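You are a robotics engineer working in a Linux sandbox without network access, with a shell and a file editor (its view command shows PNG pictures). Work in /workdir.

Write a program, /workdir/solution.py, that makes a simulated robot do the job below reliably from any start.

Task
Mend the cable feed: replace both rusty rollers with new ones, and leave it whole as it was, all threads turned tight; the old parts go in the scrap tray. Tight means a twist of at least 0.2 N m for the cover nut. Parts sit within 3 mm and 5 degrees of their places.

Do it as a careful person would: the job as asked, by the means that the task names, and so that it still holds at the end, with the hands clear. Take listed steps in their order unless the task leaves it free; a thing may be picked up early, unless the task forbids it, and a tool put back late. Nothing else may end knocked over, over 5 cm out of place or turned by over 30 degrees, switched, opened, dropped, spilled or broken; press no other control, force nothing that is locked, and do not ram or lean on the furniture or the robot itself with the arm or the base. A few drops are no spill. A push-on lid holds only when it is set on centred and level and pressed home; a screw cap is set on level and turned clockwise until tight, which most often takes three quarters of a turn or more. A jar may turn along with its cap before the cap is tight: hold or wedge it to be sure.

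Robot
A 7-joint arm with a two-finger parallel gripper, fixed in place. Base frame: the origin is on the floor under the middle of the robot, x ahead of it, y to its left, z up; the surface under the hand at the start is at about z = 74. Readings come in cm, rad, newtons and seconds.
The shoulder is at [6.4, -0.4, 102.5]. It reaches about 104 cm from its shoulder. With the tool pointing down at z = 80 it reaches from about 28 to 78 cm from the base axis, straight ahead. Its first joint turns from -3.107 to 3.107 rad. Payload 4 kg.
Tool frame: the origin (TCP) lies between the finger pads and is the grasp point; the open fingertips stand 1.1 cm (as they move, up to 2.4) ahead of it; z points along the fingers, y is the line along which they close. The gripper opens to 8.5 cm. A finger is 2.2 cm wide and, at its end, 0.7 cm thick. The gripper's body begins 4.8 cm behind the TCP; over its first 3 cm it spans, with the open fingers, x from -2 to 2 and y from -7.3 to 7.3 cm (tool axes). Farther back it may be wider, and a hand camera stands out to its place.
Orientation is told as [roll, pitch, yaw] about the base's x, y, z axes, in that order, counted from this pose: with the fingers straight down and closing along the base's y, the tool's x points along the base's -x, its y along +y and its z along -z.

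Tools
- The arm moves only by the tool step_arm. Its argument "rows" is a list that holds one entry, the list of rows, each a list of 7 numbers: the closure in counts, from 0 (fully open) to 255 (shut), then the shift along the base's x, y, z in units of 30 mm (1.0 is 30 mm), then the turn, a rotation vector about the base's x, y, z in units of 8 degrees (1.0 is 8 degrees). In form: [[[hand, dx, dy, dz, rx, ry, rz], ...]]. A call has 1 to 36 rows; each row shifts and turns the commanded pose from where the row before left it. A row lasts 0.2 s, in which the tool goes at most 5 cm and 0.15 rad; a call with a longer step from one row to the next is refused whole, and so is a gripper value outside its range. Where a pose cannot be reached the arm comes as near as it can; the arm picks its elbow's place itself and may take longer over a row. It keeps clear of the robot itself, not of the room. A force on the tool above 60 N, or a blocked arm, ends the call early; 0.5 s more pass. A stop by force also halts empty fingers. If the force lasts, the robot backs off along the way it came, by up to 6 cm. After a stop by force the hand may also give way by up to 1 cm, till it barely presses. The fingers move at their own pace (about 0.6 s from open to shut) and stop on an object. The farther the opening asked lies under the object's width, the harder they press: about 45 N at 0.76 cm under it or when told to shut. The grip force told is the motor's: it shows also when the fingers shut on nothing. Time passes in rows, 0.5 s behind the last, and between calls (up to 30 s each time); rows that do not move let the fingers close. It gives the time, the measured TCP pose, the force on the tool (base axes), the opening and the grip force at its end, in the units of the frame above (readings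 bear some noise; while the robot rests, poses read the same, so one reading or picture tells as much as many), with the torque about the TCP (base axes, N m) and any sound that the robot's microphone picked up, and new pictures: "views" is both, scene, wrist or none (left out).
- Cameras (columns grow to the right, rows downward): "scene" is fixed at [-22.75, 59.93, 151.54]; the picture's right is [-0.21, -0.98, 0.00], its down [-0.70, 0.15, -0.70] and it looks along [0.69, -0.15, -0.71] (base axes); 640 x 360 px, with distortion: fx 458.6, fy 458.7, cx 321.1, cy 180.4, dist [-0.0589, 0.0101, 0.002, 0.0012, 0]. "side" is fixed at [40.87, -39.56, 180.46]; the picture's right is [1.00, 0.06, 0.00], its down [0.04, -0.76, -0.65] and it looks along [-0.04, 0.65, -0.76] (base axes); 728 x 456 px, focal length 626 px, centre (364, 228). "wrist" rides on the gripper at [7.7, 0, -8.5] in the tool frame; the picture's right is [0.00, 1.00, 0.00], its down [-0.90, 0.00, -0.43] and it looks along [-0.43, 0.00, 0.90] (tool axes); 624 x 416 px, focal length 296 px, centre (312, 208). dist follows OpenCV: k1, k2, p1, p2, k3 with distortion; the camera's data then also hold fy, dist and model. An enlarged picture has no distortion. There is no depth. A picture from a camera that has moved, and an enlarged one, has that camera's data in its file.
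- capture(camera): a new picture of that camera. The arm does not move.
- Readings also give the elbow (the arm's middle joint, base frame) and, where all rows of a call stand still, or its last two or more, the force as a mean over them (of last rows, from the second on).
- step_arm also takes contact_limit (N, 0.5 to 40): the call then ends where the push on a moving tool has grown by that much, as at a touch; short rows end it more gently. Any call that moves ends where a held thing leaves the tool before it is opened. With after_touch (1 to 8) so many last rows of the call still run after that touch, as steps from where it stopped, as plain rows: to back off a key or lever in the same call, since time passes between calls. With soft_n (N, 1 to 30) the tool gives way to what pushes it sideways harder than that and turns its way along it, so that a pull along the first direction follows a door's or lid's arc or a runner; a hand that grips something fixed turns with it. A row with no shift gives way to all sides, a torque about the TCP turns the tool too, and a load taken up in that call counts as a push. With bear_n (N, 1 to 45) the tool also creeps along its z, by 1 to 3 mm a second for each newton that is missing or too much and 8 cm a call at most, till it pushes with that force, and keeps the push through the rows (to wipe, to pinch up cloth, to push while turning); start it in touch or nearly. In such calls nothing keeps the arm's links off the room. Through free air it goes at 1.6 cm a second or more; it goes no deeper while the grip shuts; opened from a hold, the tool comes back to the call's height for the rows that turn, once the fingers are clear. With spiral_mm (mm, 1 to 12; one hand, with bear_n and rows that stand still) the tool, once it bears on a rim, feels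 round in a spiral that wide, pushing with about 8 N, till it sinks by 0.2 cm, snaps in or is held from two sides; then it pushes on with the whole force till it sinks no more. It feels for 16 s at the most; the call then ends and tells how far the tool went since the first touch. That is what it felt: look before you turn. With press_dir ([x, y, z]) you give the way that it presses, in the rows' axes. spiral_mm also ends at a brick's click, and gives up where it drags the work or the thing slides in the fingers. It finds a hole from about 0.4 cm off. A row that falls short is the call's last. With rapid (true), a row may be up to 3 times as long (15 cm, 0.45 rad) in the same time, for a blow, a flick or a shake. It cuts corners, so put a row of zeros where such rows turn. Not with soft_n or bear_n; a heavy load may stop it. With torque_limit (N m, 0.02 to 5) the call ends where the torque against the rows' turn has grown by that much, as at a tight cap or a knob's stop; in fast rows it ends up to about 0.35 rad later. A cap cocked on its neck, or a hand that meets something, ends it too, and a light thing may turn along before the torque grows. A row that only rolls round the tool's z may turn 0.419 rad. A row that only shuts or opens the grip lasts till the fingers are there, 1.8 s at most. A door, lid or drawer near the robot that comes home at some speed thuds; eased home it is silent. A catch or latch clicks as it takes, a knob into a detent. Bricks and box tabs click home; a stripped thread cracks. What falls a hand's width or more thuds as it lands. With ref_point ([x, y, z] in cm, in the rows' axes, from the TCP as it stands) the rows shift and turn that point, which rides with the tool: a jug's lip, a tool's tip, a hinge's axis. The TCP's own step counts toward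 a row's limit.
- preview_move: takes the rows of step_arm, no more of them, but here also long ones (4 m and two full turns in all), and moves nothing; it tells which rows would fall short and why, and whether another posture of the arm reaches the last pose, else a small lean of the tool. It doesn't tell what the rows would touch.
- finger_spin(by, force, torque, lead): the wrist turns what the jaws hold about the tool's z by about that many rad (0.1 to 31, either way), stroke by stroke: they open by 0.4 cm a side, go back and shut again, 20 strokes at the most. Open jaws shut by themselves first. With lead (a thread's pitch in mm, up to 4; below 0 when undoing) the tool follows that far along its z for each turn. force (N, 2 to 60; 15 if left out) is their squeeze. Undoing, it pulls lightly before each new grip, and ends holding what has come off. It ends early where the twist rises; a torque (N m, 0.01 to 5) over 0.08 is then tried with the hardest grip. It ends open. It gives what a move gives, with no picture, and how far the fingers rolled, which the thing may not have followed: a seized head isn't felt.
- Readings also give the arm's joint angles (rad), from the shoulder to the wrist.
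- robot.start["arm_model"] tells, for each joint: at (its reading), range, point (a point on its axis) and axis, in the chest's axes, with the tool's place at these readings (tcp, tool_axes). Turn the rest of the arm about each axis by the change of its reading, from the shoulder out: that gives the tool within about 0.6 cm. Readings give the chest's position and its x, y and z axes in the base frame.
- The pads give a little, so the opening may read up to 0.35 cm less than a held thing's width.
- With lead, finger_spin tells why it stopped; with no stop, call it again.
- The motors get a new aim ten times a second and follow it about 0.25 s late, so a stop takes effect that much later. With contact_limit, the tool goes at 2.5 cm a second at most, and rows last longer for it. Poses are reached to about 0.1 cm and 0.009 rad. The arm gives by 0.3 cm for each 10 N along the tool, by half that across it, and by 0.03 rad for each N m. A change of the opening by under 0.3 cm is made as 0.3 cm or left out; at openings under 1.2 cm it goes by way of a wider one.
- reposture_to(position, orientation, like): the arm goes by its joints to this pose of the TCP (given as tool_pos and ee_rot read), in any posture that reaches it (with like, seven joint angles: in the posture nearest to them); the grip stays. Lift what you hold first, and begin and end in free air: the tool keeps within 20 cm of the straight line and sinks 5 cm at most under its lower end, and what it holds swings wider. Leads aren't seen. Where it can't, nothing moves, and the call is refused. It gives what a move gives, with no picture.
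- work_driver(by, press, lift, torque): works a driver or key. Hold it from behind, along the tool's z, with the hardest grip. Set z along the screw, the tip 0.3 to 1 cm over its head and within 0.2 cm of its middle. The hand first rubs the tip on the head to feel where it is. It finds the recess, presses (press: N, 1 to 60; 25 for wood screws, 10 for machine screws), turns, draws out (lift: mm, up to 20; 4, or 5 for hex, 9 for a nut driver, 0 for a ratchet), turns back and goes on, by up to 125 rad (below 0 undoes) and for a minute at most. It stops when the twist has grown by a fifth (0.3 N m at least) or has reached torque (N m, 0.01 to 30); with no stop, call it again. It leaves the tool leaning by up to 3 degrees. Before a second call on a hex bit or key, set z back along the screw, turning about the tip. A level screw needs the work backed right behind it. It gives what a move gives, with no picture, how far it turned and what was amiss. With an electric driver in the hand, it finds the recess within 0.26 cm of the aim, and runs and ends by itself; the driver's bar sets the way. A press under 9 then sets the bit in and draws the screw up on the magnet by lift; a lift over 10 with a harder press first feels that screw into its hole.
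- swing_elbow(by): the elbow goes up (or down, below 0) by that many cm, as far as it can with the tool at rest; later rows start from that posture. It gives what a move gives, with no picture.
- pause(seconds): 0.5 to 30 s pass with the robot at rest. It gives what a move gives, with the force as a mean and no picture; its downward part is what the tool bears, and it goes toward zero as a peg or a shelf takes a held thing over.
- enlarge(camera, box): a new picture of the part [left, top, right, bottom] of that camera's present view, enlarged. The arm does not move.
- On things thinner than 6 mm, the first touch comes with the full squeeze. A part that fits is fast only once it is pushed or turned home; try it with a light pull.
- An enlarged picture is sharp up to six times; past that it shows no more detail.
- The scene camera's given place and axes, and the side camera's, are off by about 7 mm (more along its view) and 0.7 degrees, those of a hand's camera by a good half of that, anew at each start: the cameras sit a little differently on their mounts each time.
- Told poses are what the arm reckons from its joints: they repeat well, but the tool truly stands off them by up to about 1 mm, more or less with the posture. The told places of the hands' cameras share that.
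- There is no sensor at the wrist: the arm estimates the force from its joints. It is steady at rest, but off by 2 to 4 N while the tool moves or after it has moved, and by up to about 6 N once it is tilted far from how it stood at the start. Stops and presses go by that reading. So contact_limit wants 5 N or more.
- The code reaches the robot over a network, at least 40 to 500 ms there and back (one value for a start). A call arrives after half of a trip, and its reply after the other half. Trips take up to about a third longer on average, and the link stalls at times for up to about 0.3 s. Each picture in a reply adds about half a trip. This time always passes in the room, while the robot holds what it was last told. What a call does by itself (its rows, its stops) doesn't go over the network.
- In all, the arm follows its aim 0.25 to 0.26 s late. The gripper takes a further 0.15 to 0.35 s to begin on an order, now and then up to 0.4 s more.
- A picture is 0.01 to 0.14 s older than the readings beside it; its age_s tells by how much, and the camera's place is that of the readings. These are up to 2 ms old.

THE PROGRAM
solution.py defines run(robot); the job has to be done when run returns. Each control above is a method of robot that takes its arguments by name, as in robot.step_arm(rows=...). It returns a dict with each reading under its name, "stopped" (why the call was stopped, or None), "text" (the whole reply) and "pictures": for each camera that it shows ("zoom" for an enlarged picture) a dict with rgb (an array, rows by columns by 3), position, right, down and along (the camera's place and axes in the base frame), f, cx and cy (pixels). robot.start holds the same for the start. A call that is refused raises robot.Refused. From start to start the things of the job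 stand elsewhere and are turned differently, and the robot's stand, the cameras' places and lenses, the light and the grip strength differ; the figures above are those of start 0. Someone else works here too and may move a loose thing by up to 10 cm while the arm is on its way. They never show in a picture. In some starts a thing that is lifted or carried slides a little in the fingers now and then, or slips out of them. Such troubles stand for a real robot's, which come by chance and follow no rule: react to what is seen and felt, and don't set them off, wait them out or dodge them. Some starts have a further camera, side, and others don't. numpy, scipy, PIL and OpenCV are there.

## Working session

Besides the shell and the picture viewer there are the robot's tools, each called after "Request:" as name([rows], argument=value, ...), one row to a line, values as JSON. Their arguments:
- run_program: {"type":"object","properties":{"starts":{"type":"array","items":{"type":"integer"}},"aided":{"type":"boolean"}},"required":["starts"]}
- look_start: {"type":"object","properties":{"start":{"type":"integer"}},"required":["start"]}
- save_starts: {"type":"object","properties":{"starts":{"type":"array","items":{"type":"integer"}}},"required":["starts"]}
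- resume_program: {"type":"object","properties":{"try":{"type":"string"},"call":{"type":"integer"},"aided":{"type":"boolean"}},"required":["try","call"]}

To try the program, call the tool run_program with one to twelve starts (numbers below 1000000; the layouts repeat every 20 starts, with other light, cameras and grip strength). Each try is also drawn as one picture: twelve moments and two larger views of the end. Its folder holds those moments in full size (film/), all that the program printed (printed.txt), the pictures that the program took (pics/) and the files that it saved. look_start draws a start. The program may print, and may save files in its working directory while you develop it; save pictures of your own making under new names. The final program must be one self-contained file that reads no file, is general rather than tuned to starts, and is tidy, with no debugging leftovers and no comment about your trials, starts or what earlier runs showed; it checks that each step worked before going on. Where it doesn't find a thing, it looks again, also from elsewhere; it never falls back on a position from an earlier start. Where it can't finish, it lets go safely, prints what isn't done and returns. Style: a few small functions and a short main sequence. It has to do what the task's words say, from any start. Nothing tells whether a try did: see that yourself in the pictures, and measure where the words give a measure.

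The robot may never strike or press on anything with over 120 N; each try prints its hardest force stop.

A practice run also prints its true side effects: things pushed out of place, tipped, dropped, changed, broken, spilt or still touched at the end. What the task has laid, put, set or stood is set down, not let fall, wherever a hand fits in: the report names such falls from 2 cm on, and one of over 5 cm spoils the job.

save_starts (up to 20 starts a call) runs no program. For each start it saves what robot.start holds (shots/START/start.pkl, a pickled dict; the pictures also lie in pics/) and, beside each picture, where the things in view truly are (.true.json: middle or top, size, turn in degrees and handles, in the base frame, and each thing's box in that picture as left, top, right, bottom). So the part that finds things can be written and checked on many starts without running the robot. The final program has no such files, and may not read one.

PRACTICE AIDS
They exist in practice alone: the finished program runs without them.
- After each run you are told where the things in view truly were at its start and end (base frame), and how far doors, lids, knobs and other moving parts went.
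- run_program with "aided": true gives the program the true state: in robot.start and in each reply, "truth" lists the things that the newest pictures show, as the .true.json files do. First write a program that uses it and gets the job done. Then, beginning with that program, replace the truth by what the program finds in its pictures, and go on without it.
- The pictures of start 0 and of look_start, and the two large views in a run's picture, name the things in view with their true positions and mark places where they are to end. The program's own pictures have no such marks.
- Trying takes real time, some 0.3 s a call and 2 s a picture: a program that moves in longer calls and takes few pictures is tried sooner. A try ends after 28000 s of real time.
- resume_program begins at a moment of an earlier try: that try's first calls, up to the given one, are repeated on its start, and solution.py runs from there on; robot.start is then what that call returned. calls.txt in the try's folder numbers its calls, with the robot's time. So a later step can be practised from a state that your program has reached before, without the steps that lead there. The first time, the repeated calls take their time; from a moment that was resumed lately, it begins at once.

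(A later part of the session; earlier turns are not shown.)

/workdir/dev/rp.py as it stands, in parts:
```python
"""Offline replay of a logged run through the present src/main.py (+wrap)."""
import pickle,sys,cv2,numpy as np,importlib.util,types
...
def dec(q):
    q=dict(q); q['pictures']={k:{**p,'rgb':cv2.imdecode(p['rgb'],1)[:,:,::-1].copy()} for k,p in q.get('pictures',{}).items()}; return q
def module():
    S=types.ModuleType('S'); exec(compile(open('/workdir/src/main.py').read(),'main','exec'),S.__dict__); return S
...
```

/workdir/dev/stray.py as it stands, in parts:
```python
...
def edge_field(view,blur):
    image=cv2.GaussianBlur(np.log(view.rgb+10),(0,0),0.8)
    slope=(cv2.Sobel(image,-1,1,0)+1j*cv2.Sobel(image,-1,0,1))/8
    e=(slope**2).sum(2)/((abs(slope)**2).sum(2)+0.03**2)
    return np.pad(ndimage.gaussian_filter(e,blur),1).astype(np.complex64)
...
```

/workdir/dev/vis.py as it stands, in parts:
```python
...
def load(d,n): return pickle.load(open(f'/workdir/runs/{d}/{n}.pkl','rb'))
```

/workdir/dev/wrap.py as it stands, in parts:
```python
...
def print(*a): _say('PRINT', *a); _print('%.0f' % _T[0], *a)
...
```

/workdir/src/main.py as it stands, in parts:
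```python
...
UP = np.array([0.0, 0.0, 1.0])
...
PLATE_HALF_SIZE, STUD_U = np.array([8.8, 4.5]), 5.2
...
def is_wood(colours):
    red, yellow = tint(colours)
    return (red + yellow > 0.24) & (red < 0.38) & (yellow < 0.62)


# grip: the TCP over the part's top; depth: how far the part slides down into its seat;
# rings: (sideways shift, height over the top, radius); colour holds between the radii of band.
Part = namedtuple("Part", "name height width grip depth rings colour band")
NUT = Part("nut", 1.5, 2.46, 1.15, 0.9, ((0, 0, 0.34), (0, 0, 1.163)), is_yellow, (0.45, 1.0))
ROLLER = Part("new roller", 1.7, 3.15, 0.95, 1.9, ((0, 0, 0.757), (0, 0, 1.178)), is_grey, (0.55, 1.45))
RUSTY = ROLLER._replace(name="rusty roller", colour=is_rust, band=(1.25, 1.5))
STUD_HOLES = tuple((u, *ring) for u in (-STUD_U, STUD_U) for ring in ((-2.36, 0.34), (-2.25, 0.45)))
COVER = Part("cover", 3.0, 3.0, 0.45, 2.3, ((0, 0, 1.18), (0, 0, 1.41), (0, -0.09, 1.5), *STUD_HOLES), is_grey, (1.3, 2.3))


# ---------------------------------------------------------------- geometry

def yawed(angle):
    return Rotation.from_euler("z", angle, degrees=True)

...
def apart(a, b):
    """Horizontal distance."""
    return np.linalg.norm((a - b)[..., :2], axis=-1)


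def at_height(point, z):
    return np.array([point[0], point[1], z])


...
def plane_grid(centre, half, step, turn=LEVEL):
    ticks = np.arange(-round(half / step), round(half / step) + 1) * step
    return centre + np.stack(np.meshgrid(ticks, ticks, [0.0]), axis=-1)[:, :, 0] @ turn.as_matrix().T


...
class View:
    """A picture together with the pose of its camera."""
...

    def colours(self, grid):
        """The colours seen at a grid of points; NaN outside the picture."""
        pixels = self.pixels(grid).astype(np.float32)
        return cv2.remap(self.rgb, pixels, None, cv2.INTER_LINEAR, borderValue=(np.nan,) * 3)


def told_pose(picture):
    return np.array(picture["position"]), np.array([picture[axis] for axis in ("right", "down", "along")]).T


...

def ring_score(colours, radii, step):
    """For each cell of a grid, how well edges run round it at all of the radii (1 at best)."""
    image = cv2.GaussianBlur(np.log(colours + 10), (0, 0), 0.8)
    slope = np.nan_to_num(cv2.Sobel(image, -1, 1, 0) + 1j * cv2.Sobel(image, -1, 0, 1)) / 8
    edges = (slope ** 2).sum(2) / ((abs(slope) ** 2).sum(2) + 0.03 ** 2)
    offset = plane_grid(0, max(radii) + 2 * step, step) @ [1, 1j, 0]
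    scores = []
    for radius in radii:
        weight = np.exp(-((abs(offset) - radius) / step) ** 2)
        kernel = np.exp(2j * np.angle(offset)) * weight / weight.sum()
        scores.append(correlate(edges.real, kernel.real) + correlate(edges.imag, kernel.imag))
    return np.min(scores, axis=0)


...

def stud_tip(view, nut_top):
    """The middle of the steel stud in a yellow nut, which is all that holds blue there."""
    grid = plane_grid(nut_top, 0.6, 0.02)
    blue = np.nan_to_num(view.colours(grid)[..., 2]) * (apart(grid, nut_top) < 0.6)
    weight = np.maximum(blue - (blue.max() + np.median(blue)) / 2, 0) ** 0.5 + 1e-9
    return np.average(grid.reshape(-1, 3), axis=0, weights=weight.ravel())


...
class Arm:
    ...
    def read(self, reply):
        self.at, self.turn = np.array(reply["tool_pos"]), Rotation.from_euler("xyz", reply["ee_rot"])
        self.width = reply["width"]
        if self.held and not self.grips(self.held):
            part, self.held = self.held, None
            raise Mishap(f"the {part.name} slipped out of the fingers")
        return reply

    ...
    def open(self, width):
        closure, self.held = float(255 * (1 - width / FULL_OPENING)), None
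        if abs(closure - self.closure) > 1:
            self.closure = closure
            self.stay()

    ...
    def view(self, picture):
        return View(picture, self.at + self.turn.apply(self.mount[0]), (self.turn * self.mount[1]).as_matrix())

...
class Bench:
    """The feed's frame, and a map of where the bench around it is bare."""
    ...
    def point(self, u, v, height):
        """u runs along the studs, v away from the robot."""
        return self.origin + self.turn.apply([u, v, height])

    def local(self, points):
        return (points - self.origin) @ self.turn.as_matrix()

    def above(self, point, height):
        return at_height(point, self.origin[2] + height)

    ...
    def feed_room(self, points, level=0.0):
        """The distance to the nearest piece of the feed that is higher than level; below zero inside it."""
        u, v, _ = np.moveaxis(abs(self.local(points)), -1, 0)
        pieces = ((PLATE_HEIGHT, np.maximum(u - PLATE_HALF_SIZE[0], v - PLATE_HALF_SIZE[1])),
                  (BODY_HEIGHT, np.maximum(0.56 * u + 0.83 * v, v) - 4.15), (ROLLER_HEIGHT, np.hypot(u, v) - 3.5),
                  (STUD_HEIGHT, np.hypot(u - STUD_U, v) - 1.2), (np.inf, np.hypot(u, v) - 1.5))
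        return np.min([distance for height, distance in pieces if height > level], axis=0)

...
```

```bash
cd /workdir && cp src/main.py src/main_v2.py && python3 - <<'E'
import re
s=open('src/main.py').read()
def rep(a,b,n=1):
    global s
    assert s.count(a)==n,(a,s.count(a))
    s=s.replace(a,b)

rep('''# grip: the TCP over the part's top; depth: how far the part slides down into its seat;
# rings: (sideways shift, height over the top, radius); colour holds between the radii of band.
Part = namedtuple("Part", "name height width grip depth rings colour band")
NUT = Part("nut", 1.5, 2.46, 1.15, 0.9, ((0, 0, 0.34), (0, 0, 1.163)), is_yellow, (0.45, 1.0))
ROLLER = Part("new roller", 1.7, 3.15, 0.95, 1.9, ((0, 0, 0.757), (0, 0, 1.178)), is_grey, (0.55, 1.45))
RUSTY = ROLLER._replace(name="rusty roller", colour=is_rust, band=(1.25, 1.5))
STUD_HOLES = tuple((u, *ring) for u in (-STUD_U, STUD_U) for ring in ((-2.36, 0.34), (-2.25, 0.45)))
COVER = Part("cover", 3.0, 3.0, 0.45, 2.3, ((0, 0, 1.18), (0, 0, 1.41), (0, -0.09, 1.5), *STUD_HOLES), is_grey, (1.3, 2.3))
''','''# grip: the TCP over the part's top; depth: how far the part slides down into its seat;
# rings: what shows from above, as (sideways shift, height over the top, radius);
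# circles: the edges all round the part, as (height over the middle, radius); colour holds within band.
Part = namedtuple("Part", "name height width grip depth rings circles colour band")
NUT = Part("nut", height=1.5, width=2.46, grip=1.15, depth=0.9, colour=is_yellow, band=(0.45, 1.0),
           rings=((0, 0, 0.34), (0, 0, 1.163)),
           circles=((0.75, 0.34), (0.75, 1.2), (-0.15, 1.22), (-0.75, 0.62), (-0.75, 0.38)))
ROLLER = Part("new roller", height=1.7, width=3.15, grip=0.95, depth=1.9, colour=is_grey, band=(0.55, 1.45),
              rings=((0, 0, 0.757), (0, 0, 1.178)), circles=tuple(product((-0.85, 0.85), (0.757, 1.178, 1.57))))
RUSTY = ROLLER._replace(name="rusty roller", colour=is_rust, band=(1.25, 1.5))
STUD_HOLES = tuple((u, *ring) for u in (-STUD_U, STUD_U) for ring in ((-2.36, 0.34), (-2.25, 0.45)))
COVER = Part("cover", height=3.0, width=3.0, grip=0.45, depth=2.3, colour=is_grey, band=(1.3, 2.3),
             rings=((0, 0, 1.18), (0, 0, 1.41), (0, -0.09, 1.5), *STUD_HOLES), circles=())
''')

rep('''def at_height(point, z):''','''def unit(vectors):
    return vectors / np.linalg.norm(vectors, axis=-1, keepdims=True)


def at_height(point, z):''')

rep('''    def colours(self, grid):
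        """The colours seen at a grid of points; NaN outside the picture."""
        pixels = self.pixels(grid).astype(np.float32)
        return cv2.remap(self.rgb, pixels, None, cv2.INTER_LINEAR, borderValue=(np.nan,) * 3)
''','''    def colours(self, grid):
        """The colours seen at a grid of points; NaN outside the picture."""
        pixels = self.pixels(grid).astype(np.float32)
        return cv2.remap(self.rgb, pixels, None, cv2.INTER_LINEAR, borderValue=(np.nan,) * 3)

    def sample(self, field, points):
        """The values at the points of a field that is laid over the picture; 0 outside it."""
        return ndimage.map_coordinates(field.T, np.moveaxis(self.pixels(points), -1, 0), order=0)
''')

rep('''def ring_score(colours, radii, step):
    """For each cell of a grid, how well edges run round it at all of the radii (1 at best)."""
    image = cv2.GaussianBlur(np.log(colours + 10), (0, 0), 0.8)
    slope = np.nan_to_num(cv2.Sobel(image, -1, 1, 0) + 1j * cv2.Sobel(image, -1, 0, 1)) / 8
    edges = (slope ** 2).sum(2) / ((abs(slope) ** 2).sum(2) + 0.03 ** 2)
    offset = plane_grid(0, max(radii) + 2 * step, step) @ [1, 1j, 0]
    scores = []
''','''def edge_field(colours):
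    """Complex numbers whose angle is twice that of an edge's normal, and whose size is near 1 on a clear edge."""
    image = cv2.GaussianBlur(np.log(colours + 10), (0, 0), 0.8)
    slope = np.nan_to_num(cv2.Sobel(image, -1, 1, 0) + 1j * cv2.Sobel(image, -1, 0, 1)) / 8
    return (slope ** 2).sum(2) / ((abs(slope) ** 2).sum(2) + 0.03 ** 2)


def ring_score(colours, radii, step):
    """For each cell of a grid, how well edges run round it at all of the radii (1 at best)."""
    edges, scores = edge_field(colours), []
    offset = plane_grid(0, max(radii) + 2 * step, step) @ [1, 1j, 0]
''')

rep('''def stud_tip(view, nut_top):''','''def outline_score(view, part, middles, axes, blur):
    """For each pose of a part, how well those of its circles that would be in sight lie on edges (1 at best)."""
    edges, sight = ndimage.gaussian_filter(edge_field(view.rgb), blur), unit(view.position - middles)
    side, facing = unit(np.cross(axes, sight))[:, None], (axes * sight).sum(1, keepdims=True)
    angles = np.radians(np.arange(15, 360, 30))[:, None]
    outward = np.cross(side, axes[:, None]) * np.cos(angles) + side * np.sin(angles)
    ahead, total, weights = 0.01 * np.cross(axes[:, None], outward), 0, 0
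    for height, radius in part.circles:
        points = (middles + height * axes)[:, None] + radius * outward
        tangent = np.angle((view.pixels(points + ahead) - view.pixels(points)) @ [1, 1j])
        shown = np.sign(height) * facing - 0 * tangent > 0.25
        weight = np.sqrt(radius) * (shown | (radius > 0.45 * part.width) & (np.cos(angles.T) > 0))
        total -= (weight * (view.sample(edges, points) * np.exp(-2j * tangent)).real).sum(1)
        weights += weight.sum(1)
    return total / weights


def lying_pose(views, part, places):
    """The middle and axis of a part that lies anyhow at one of the places, and its score, by a random search."""
    masks = [cv2.blur(np.float32(part.colour(view.rgb) & ~is_wood(view.rgb)), (15, 15)) for view in views]
    places = places[np.median([view.sample(mask, places) for view, mask in zip(views, masks)], axis=0) > 0.5]
    if not len(places):
        return None, None, 0
    random = np.random.default_rng(0)
    poses = np.c_[random.choice(places, 50000), unit(random.normal(size=(50000, 3)))]
    for spread, keep in zip(np.geomspace(0.25, 0.02, 10), np.geomspace(3000, 30, 10).astype(int)):
        scores = np.mean([outline_score(view, part, poses[:, :3], poses[:, 3:], 0.8 + 7 * spread) for view in views], 0)
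        best = poses[np.argsort(-scores)[:keep]]
        poses = np.concatenate([best] + [random.normal(best, spread) for _ in range(5)])
        poses[:, 3:] = unit(poses[:, 3:])
    return poses[0, :3], poses[0, 3:], scores.max()


def stud_tip(view, nut_top):''')
open('src/main.py','w').write(s)
E
cd dev && cat > stray2.py <<'E'
import sys,time
from rp import *
S=module(); UP=S.UP
np.set_printoptions(precision=1,suppress=True)
D=pickle.load(open('/workdir/tmp/strays.pkl','rb'))
P={'nut':S.NUT,'new roller':S.ROLLER,'rusty roller':S.RUSTY}
sel=range(len(D)) if len(sys.argv)<2 else eval(sys.argv[1])
for k in sel:
    d=D[k]
    if d['name']=='cover': continue
    views=[S.View(dec({'pictures':{'z':w['pic']}})['pictures']['z'],w['pos'],w['axes']) for w in d['views']]
    b=S.Bench(d['studs']); good=b.point(0,2.17,4.25)
    isgood=np.linalg.norm(good-d['to'])<0.5
    ig=[(np.array(t['centre']),3.2 if t['name']=='feed cover' else 2.0) for w in d['views'] for t in w['truth'] if t['name'] not in('leaflet','scrap tray') and np.linalg.norm(t['centre']-d['to'])>0.6 and not(t['name']=='feed cover' and d['name']=='nut')]+[(good,2.0)]
    g=S.plane_grid(b.above(d['fr'],0),12,0.3).reshape(-1,3)
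    pl=np.concatenate([g[(h<1.9)|(b.feed_room(g)<0)]+h*UP for h in np.arange(0.8,9.5,0.3)])
    for c,r in ig: pl=pl[np.linalg.norm(pl-c,axis=1)>r]
    t=time.time(); m,a,s=S.lying_pose(views,P[d['name']],pl)
    if m is None: print(k,d['name'],d['local'],'none'); continue
    print(k,d['name'],d['local'],d['tilt'],'GOOD' if isgood else '','| d %.1f'%S.apart(d['fr'],d['to']),'found',b.local(m),'err %.2f tilt %.0f score %.2f t %.1f'%(np.linalg.norm(m-d['to']),np.degrees(np.arccos(a[2])),s,time.time()-t),flush=True)
E
export OMP_NUM_THREADS=1; (python3 stray2.py 'range(0,30)' > ../tmp/a.txt & python3 stray2.py 'range(30,59)' > ../tmp/b.txt; wait); cat ../tmp/a.txt ../tmp/b.txt
```

```text
0 nut [14.6  2.4  0.8] 180  | d 4.7 found [14.6  2.4  0.5] err 0.28 tilt 3 score 0.79 t 9.8
1 nut [-16.1  -0.1   0.8] 0  | d 6.6 found [-16.1  -0.1   0.8] err 0.04 tilt 5 score 0.86 t 9.4
2 nut [-25.6 -16.2 -72.9] none
3 new roller [-0.   2.1  4.3] 0 GOOD | d 4.7 found [-0.1  2.3  4.9] err 0.68 tilt 17 score 0.73 t 10.6
4 new roller [  66.  -194.8  -72.3] 90  | d 204.1 found [-2.1 -1.4  3.7] err 218.66 tilt 19 score 0.66 t 11.2
5 new roller [-4.8 -6.6  0.9] 180  | d 6.9 found [-4.7 -6.6  0.9] err 0.09 tilt 2 score 0.89 t 10.6
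6 new roller [-0.9 -6.3  0.9] 0  | d 6.0 found [-0.9 -6.3  0.9] err 0.07 tilt 8 score 0.85 t 10.4
8 new roller [ -4.7 -10.6   0.9] 180  | d 8.0 found [ -4.7 -10.7   0.8] err 0.15 tilt 2 score 0.89 t 11.1
9 new roller [ -2.8 -11.7   1.7] 90  | d 9.6 found [0.3 2.6 3.8] err 14.74 tilt 155 score 0.75 t 12.3
11 nut [-15.1 -11.    1. ] 48  | d 11.1 found [-15.1 -11.1   1.1] err 0.16 tilt 47 score 0.76 t 8.6
12 nut [3.4 0.2 6.9] 0  | d 0.6 found [3.3 0.2 7. ] err 0.09 tilt 4 score 0.86 t 8.5
13 nut [ 4.1 -9.   0.7] 180  | d 13.8 found [ 3.9 -9.   0.9] err 0.22 tilt 176 score 0.48 t 8.7
14 nut [ 5.6 -7.9  0.7] 0  | d 4.2 found [ 5.4 -8.   0.8] err 0.20 tilt 4 score 0.85 t 8.9
15 nut [-0.   0.1  8.6] 12  | d 2.6 found [-0.2  0.1  8.6] err 0.16 tilt 18 score 0.88 t 9.2
16 new roller [0.1 2.2 4.2] 0 GOOD | d 2.3 found [0.1 2.5 3.8] err 0.52 tilt 164 score 0.79 t 12.2
17 new roller [-10.3  -1.    1.2] 164  | d 3.4 found [-10.3  -1.    1.3] err 0.07 tilt 165 score 0.88 t 12.4
18 new roller [ 4.7 -7.9  0.8] 180  | d 0.4 found [ 4.8 -7.8  0.8] err 0.14 tilt 15 score 0.89 t 11.6
19 new roller [-0.7 -6.3  1.6] 90  | d 2.2 found [  9.1 -11.9   0.2] err 11.35 tilt 97 score 0.54 t 12.7
20 new roller [ 7.3 -8.9  1.3] 17  | d 7.7 found [ 7.2 -8.9  1.2] err 0.16 tilt 14 score 0.85 t 11.0
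21 new roller [-1.5 -6.1  1.6] 90  | d 4.0 found [  3.6 -11.    1.2] err 7.13 tilt 83 score 0.54 t 10.4
22 rusty roller [ 6.3 -6.5  1.6] 90  | d 4.1 found [ 6.4 -6.5  1.3] err 0.36 tilt 88 score 0.62 t 11.1
24 nut [-7.4 -7.4  1.4] 90  | d 7.1 found [-7.4 -7.3  1.3] err 0.12 tilt 90 score 0.58 t 10.4
25 new roller [ 8.8 -7.7  1.3] 17  | d 8.7 found [ 8.8 -7.6  1.2] err 0.11 tilt 172 score 0.83 t 10.9
26 new roller [ 1.8 -3.7  4.1] 0  | d 0.1 found [ 1.8 -3.6  4.1] err 0.11 tilt 177 score 0.86 t 9.6
27 new roller [ 1.1 -6.4  0.9] 180  | d 7.1 found [ 1.2 -6.4  0.9] err 0.08 tilt 3 score 0.80 t 12.4
28 new roller [-1.7 -7.   0.9] 180  | d 0.1 found [-1.6 -7.1  0.9] err 0.08 tilt 175 score 0.88 t 12.8
29 new roller [-1.9 -1.1  6. ] 180  | d 0.5 found [-2.  -1.1  6. ] err 0.08 tilt 178 score 0.89 t 12.6
30 new roller [-2.1 -6.2  1.7] 90  | d 5.0 found [-0.3  2.3  4.9] err 9.22 tilt 168 score 0.66 t 11.8
32 nut [-17.3  -1.3   0.7] 180  | d 5.2 found [-17.3  -1.4   0.8] err 0.08 tilt 179 score 0.79 t 9.1
33 nut [  5.9 -10.9   0.7] 180  | d 1.4 found [  5.8 -10.9   0.8] err 0.13 tilt 176 score 0.78 t 8.4
34 nut [ 6.2 -8.8  0.7] 180  | d 1.3 found [ 6.2 -8.8  0.8] err 0.10 tilt 177 score 0.78 t 8.0
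35 nut [  5.8 -16.4   0.7] 180  | d 12.3 found [  5.7 -16.3   0.9] err 0.27 tilt 178 score 0.79 t 9.0
36 nut [10.4  2.7  1. ] 48  | d 7.3 found [10.3  2.5  1.2] err 0.26 tilt 47 score 0.65 t 8.6
37 new roller [-8.  -8.1  0.8] 180  | d 6.1 found [-8.1 -8.1  0.9] err 0.16 tilt 2 score 0.89 t 10.7
38 new roller [0.1 2.2 4.2] 0 GOOD | d 4.5 found [0.  2.4 3.5] err 0.76 tilt 14 score 0.67 t 11.8
39 new roller [16.   0.7  0.8] 0  | d 8.0 found [16.   0.8  1. ] err 0.20 tilt 6 score 0.88 t 10.9
40 new roller [-149.8 -198.   -72.4] 90  | d 245.0 found [6.3 3.7 0.5] err 265.31 tilt 71 score 0.53 t 11.7
41 new roller [ 8.7 -6.7  1.2] 163  | d 0.6 found [ 8.7 -6.7  1.3] err 0.10 tilt 17 score 0.87 t 12.1
42 new roller [ 3.1 -6.6  1.3] 163  | d 1.0 found [ 3.1 -6.6  1.3] err 0.02 tilt 16 score 0.85 t 10.4
43 rusty roller [  2.1 -15.4   1.6] 90  | d 10.9 found [  2.2 -15.5   1.5] err 0.15 tilt 88 score 0.80 t 10.3
47 nut [-4.3 -1.4  7. ] 0  | d 0.1 found [-4.2 -1.5  6.9] err 0.14 tilt 9 score 0.84 t 10.2
48 nut [14.  -5.3  0.8] 180  | d 8.4 found [14.  -5.3  0.7] err 0.15 tilt 175 score 0.77 t 9.7
49 nut [-5.5 -7.4  0.8] 180  | d 0.4 found [-5.4 -7.5  0.7] err 0.15 tilt 177 score 0.78 t 10.7
50 nut [-0.1 -0.3  9.2] 164  | d 1.4 found [-0.  -0.5  8.8] err 0.47 tilt 23 score 0.77 t 9.7
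51 nut [-14.5   0.3   1.1] 48  | d 0.6 found [-14.5   0.3   1.1] err 0.04 tilt 50 score 0.77 t 8.4
52 new roller [-0.   2.1  4.3] 0 GOOD | d 5.5 found [-0.1  2.3  5. ] err 0.76 tilt 170 score 0.64 t 11.2
53 new roller [ -0.4 -10.7   0.9] 0  | d 10.1 found [ -0.3 -10.6   0.9] err 0.09 tilt 177 score 0.87 t 12.3
54 new roller [  0.9   1.9 -73.1] 180  | d 7.3 found [ 4.2 -4.1  3.6] err 76.96 tilt 89 score 0.51 t 10.3
55 new roller [  2.3 -13.7   1.7] 90  | d 12.4 found [6.5 3.7 0.4] err 17.99 tilt 106 score 0.59 t 11.6
56 rusty roller [ -6.2 -14.7   0.9] 180  | d 5.1 found [ -6.2 -14.8   1. ] err 0.09 tilt 177 score 0.89 t 10.8
57 rusty roller [ -8.6 -10.6   0.9] 180  | d 8.3 found [ -8.6 -10.6   0.9] err 0.04 tilt 1 score 0.90 t 11.3
58 rusty roller [ -7.9  20.1 -72.3] 90  | d 24.5 found [-2.  -1.   3.5] err 78.86 tilt 168 score 0.60 t 10.7
```

```bash
cd /workdir/dev && cat > stray3.py <<'E'
import sys,time
from rp import *
from scipy import ndimage
S=module(); UP=S.UP; unit=S.unit
def outline_score(view, part, middles, axes, blur, detail=False):
    edges, sight = ndimage.gaussian_filter(S.edge_field(view.rgb), blur), unit(view.position - middles)
    side, facing = unit(np.cross(axes, sight))[:, None], (axes * sight).sum(1, keepdims=True)
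    angles = np.radians(np.arange(15, 360, 30))[:, None]
    outward = np.cross(side, axes[:, None]) * np.cos(angles) + side * np.sin(angles)
    ahead, total, weights = 0.01 * np.cross(axes[:, None], outward), 0, 0
    def match(points,ahead):
        tangent = np.angle((view.pixels(points + ahead) - view.pixels(points)) @ [1, 1j])
        return -(view.sample(edges, points) * np.exp(-2j * tangent)).real
    for height, radius in part.circles:
        points = (middles + height * axes)[:, None] + radius * outward
        shown = np.sign(height) * facing  > 0.25
        weight = np.sqrt(radius) * (shown | (radius > 0.45 * part.width) & (np.cos(angles.T) > 0))
        m=match(points,ahead)
        if detail: print('   ',height,radius,(m*np.sign(weight))[0].round(1))
        total += (weight * m).sum(1); weights += weight.sum(1)
    hs=[h for h,r in part.circles if r>0.45*part.width]
    for s in(-1,1):
        points=middles[:,None]+s*side*part.width/2+np.linspace(*hs,5)[1:-1,None]*axes[:,None]
        m=match(points,0.01*axes[:,None]); w=(1-facing**2)*abs(hs[0]-hs[1])*0.8*np.ones(3)
        if detail: print('    side',m[0].round(1))
        total += (w * m).sum(1); weights += w.sum(1)
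    return (total-BIAS*weights)/np.sqrt(weights*30)+BIAS if BIAS else total/weights
BIAS=float(sys.argv[2]) if len(sys.argv)>2 else 0
def lying_pose(views, part, places, possible):
    masks = [cv2.blur(np.float32(part.colour(view.rgb) & ~S.is_wood(view.rgb)), (15, 15)) for view in views]
    places = places[np.median([view.sample(mask, places) for view, mask in zip(views, masks)], axis=0) > 0.4]
    if not len(places):
        return None, None, 0
    random = np.random.default_rng(0)
    poses = np.c_[random.choice(places, 100000), unit(random.normal(size=(100000, 3)))]
    for spread, keep in zip(np.geomspace(0.25, 0.02, 10), np.geomspace(3000, 30, 10).astype(int)):
        poses=poses[possible(poses)][:50000]
        if not len(poses): return None,None,0
        scores = np.mean([outline_score(view, part, poses[:, :3], poses[:, 3:], 0.8 + 7 * spread) for view in views], 0)
        best = poses[np.argsort(-scores)[:keep]]
        poses = np.concatenate([best] + [random.normal(best, spread) for _ in range(5)])
        poses[:, 3:] = unit(poses[:, 3:])
    return poses[0, :3], poses[0, 3:], scores.max()
np.set_printoptions(precision=1,suppress=True,linewidth=200)
D=pickle.load(open('/workdir/tmp/strays.pkl','rb'))
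P={'nut':S.NUT,'new roller':S.ROLLER,'rusty roller':S.RUSTY}
for k in eval(sys.argv[1]):
    d=D[k]
    if d['name']=='cover': continue
    part=P[d['name']]
    views=[S.View(dec({'pictures':{'z':w['pic']}})['pictures']['z'],w['pos'],w['axes']) for w in d['views']]
    b=S.Bench(d['studs']); good=b.point(0,2.17,4.25)
    isgood=np.linalg.norm(good-d['to'])<0.5
    ig=[(np.array(t['centre']),3.2 if t['name']=='feed cover' else 2.0) for w in d['views'] for t in w['truth'] if t['name'] not in('leaflet','scrap tray') and np.linalg.norm(t['centre']-d['to'])>0.6 and not(t['name']=='feed cover' and d['name']=='nut')]+[(good,2.0)]
    g=S.plane_grid(b.above(d['fr'],0),12,0.3).reshape(-1,3)
    pl=np.concatenate([g[(h<1.9)|(b.feed_room(g)<0)]+h*UP for h in np.arange(0.8,9.5,0.3)])
    def possible(p):
        m,a=p[:,:3],p[:,3:]; low=m[:,2]-b.origin[2]-abs(a[:,2])*part.height/2-np.hypot(a[:,0],a[:,1])*part.width/2
        ok=np.where(b.feed_room(m)>0,abs(low)<0.45,low>0.3)
        for c,r in ig: ok&=np.linalg.norm(m-c,axis=1)>r
        return ok
    t=time.time(); m,a,s=lying_pose(views,part,pl,possible)
    if m is None: print(k,d['name'],d['local'],'none'); continue
    err=np.linalg.norm(m-d['to'])
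    print(k,d['name'],d['local'],d['tilt'],'GOOD' if isgood else '','| d %.1f'%S.apart(d['fr'],d['to']),'found',b.local(m),'err %.2f tilt %.0f score %.2f t %.1f'%(err,np.degrees(np.arccos(a[2])),s,time.time()-t),flush=True)
    if err>0.6 and d['local'][2]>0 and not isgood:
        m,a,s=lying_pose(views,part,d['to']+np.random.normal(size=(99,3))*.1,lambda p:(np.linalg.norm(p[:,:3]-d['to'],axis=1)<0.4)&(np.arange(len(p))<18000))
        if m is None: print('   gated out'); continue
        print('   at truth: tilt %.0f score %.2f'%(np.degrees(np.arccos(a[2])),s))
E
export OMP_NUM_THREADS=1; L='[0,50,48,13,14,24,36,22,9,19,21,30,55,3,16,40,54,58,4]'; (python3 stray3.py $L 0 > ../tmp/a.txt & python3 stray3.py $L 0.3 > ../tmp/b.txt; wait); cat ../tmp/a.txt; echo; cat ../tmp/b.txt
```

```text
0 nut [14.6  2.4  0.8] 180  | d 4.7 found [14.6  2.4  0.6] err 0.25 tilt 2 score 0.78 t 10.1
50 nut [-0.1 -0.3  9.2] 164  | d 1.4 found [-0.  -0.5  8.8] err 0.50 tilt 23 score 0.78 t 9.3
48 nut [14.  -5.3  0.8] 180  | d 8.4 found [14.  -5.3  0.8] err 0.05 tilt 175 score 0.77 t 8.8
13 nut [ 4.1 -9.   0.7] 180  | d 13.8 found [ 4.  -9.1  0.7] err 0.08 tilt 175 score 0.48 t 7.3
14 nut [ 5.6 -7.9  0.7] 0  | d 4.2 found [ 5.4 -8.   0.8] err 0.24 tilt 4 score 0.85 t 9.3
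24 nut [-7.4 -7.4  1.4] 90  | d 7.1 found [-7.4 -7.3  1.3] err 0.11 tilt 89 score 0.59 t 7.8
36 nut [10.4  2.7  1. ] 48  | d 7.3 found [10.3  2.6  1.1] err 0.14 tilt 47 score 0.66 t 8.8
22 rusty roller [ 6.3 -6.5  1.6] 90  | d 4.1 found [ 6.2 -6.5  1.7] err 0.12 tilt 92 score 0.68 t 11.0
9 new roller [ -2.8 -11.7   1.7] 90  | d 9.6 found [ -2.7 -11.8   1.5] err 0.24 tilt 93 score 0.69 t 10.2
19 new roller [-0.7 -6.3  1.6] 90  | d 2.2 found [-0.9 -6.4  1.5] err 0.19 tilt 89 score 0.56 t 10.8
21 new roller [-1.5 -6.1  1.6] 90  | d 4.0 found [-1.5 -6.2  1.6] err 0.10 tilt 90 score 0.57 t 11.9
30 new roller [-2.1 -6.2  1.7] 90  | d 5.0 found [-2.1 -6.2  1.7] err 0.06 tilt 89 score 0.68 t 13.1
55 new roller [  2.3 -13.7   1.7] 90  | d 12.4 found [  2.4 -13.8   1.6] err 0.16 tilt 90 score 0.61 t 11.4
3 new roller [-0.   2.1  4.3] 0 GOOD | d 4.7 found [-1.2  0.5  8.8] err 4.88 tilt 164 score 0.43 t 11.0
16 new roller [0.1 2.2 4.2] 0 GOOD | d 2.3 found [0.  2.  6.3] err 2.07 tilt 124 score 0.47 t 12.9
40 new roller [-149.8 -198.   -72.4] 90  | d 245.0 found [-2.2 -0.6  6.7] err 258.88 tilt 115 score 0.41 t 12.2
54 new roller [  0.9   1.9 -73.1] 180  | d 7.3 found [-2.1 -0.8  6.4] err 79.57 tilt 108 score 0.46 t 10.2
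58 rusty roller [ -7.9  20.1 -72.3] 90  | d 24.5 found [-0.4 -0.5  2.8] err 78.23 tilt 75 score 0.44 t 11.6
4 new roller [  66.  -194.8  -72.3] 90  | d 204.1 found [-1.9 -0.7  6.5] err 220.25 tilt 127 score 0.43 t 12.6

0 nut [14.6  2.4  0.8] 180  | d 4.7 found [14.6  2.4  0.8] err 0.05 tilt 175 score 0.82 t 9.9
50 nut [-0.1 -0.3  9.2] 164  | d 1.4 found [ 0.  -0.3  9.1] err 0.15 tilt 166 score 0.81 t 9.4
48 nut [14.  -5.3  0.8] 180  | d 8.4 found [14.  -5.3  0.8] err 0.03 tilt 175 score 0.82 t 9.6
13 nut [ 4.1 -9.   0.7] 180  | d 13.8 found [ 4.  -9.1  0.7] err 0.11 tilt 177 score 0.50 t 8.0
14 nut [ 5.6 -7.9  0.7] 0  | d 4.2 found [ 5.4 -8.   0.8] err 0.22 tilt 4 score 0.82 t 10.2
24 nut [-7.4 -7.4  1.4] 90  | d 7.1 found [-7.5 -7.3  1.3] err 0.11 tilt 92 score 0.55 t 8.6
36 nut [10.4  2.7  1. ] 48  | d 7.3 found [10.3  2.6  1.1] err 0.19 tilt 47 score 0.66 t 9.3
22 rusty roller [ 6.3 -6.5  1.6] 90  | d 4.1 found [ 6.2 -6.5  1.6] err 0.10 tilt 89 score 0.73 t 11.2
9 new roller [ -2.8 -11.7   1.7] 90  | d 9.6 found [ -2.7 -11.8   1.6] err 0.14 tilt 90 score 0.80 t 9.5
19 new roller [-0.7 -6.3  1.6] 90  | d 2.2 found [-0.9 -6.4  1.6] err 0.18 tilt 88 score 0.55 t 10.5
21 new roller [-1.5 -6.1  1.6] 90  | d 4.0 found [-1.6 -6.1  1.6] err 0.13 tilt 89 score 0.58 t 12.4
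30 new roller [-2.1 -6.2  1.7] 90  | d 5.0 found [-2.1 -6.2  1.7] err 0.07 tilt 90 score 0.69 t 11.0
55 new roller [  2.3 -13.7   1.7] 90  | d 12.4 found [  2.4 -13.8   1.6] err 0.21 tilt 93 score 0.66 t 10.8
3 new roller [-0.   2.1  4.3] 0 GOOD | d 4.7 found [-1.2  0.5  8.7] err 4.83 tilt 166 score 0.46 t 12.3
16 new roller [0.1 2.2 4.2] 0 GOOD | d 2.3 found [0.1 2.1 6.2] err 2.05 tilt 124 score 0.51 t 11.3
40 new roller [-149.8 -198.   -72.4] 90  | d 245.0 found [-2.1 -0.6  6.6] err 258.86 tilt 114 score 0.42 t 12.6
54 new roller [  0.9   1.9 -73.1] 180  | d 7.3 found [-2.2 -0.9  6.5] err 79.66 tilt 65 score 0.48 t 12.5
58 rusty roller [ -7.9  20.1 -72.3] 90  | d 24.5 found [-0.5 -0.4  2.9] err 78.35 tilt 74 score 0.46 t 11.0
4 new roller [  66.  -194.8  -72.3] 90  | d 204.1 found [-1.9 -0.8  6.6] err 220.18 tilt 52 score 0.46 t 11.7
```

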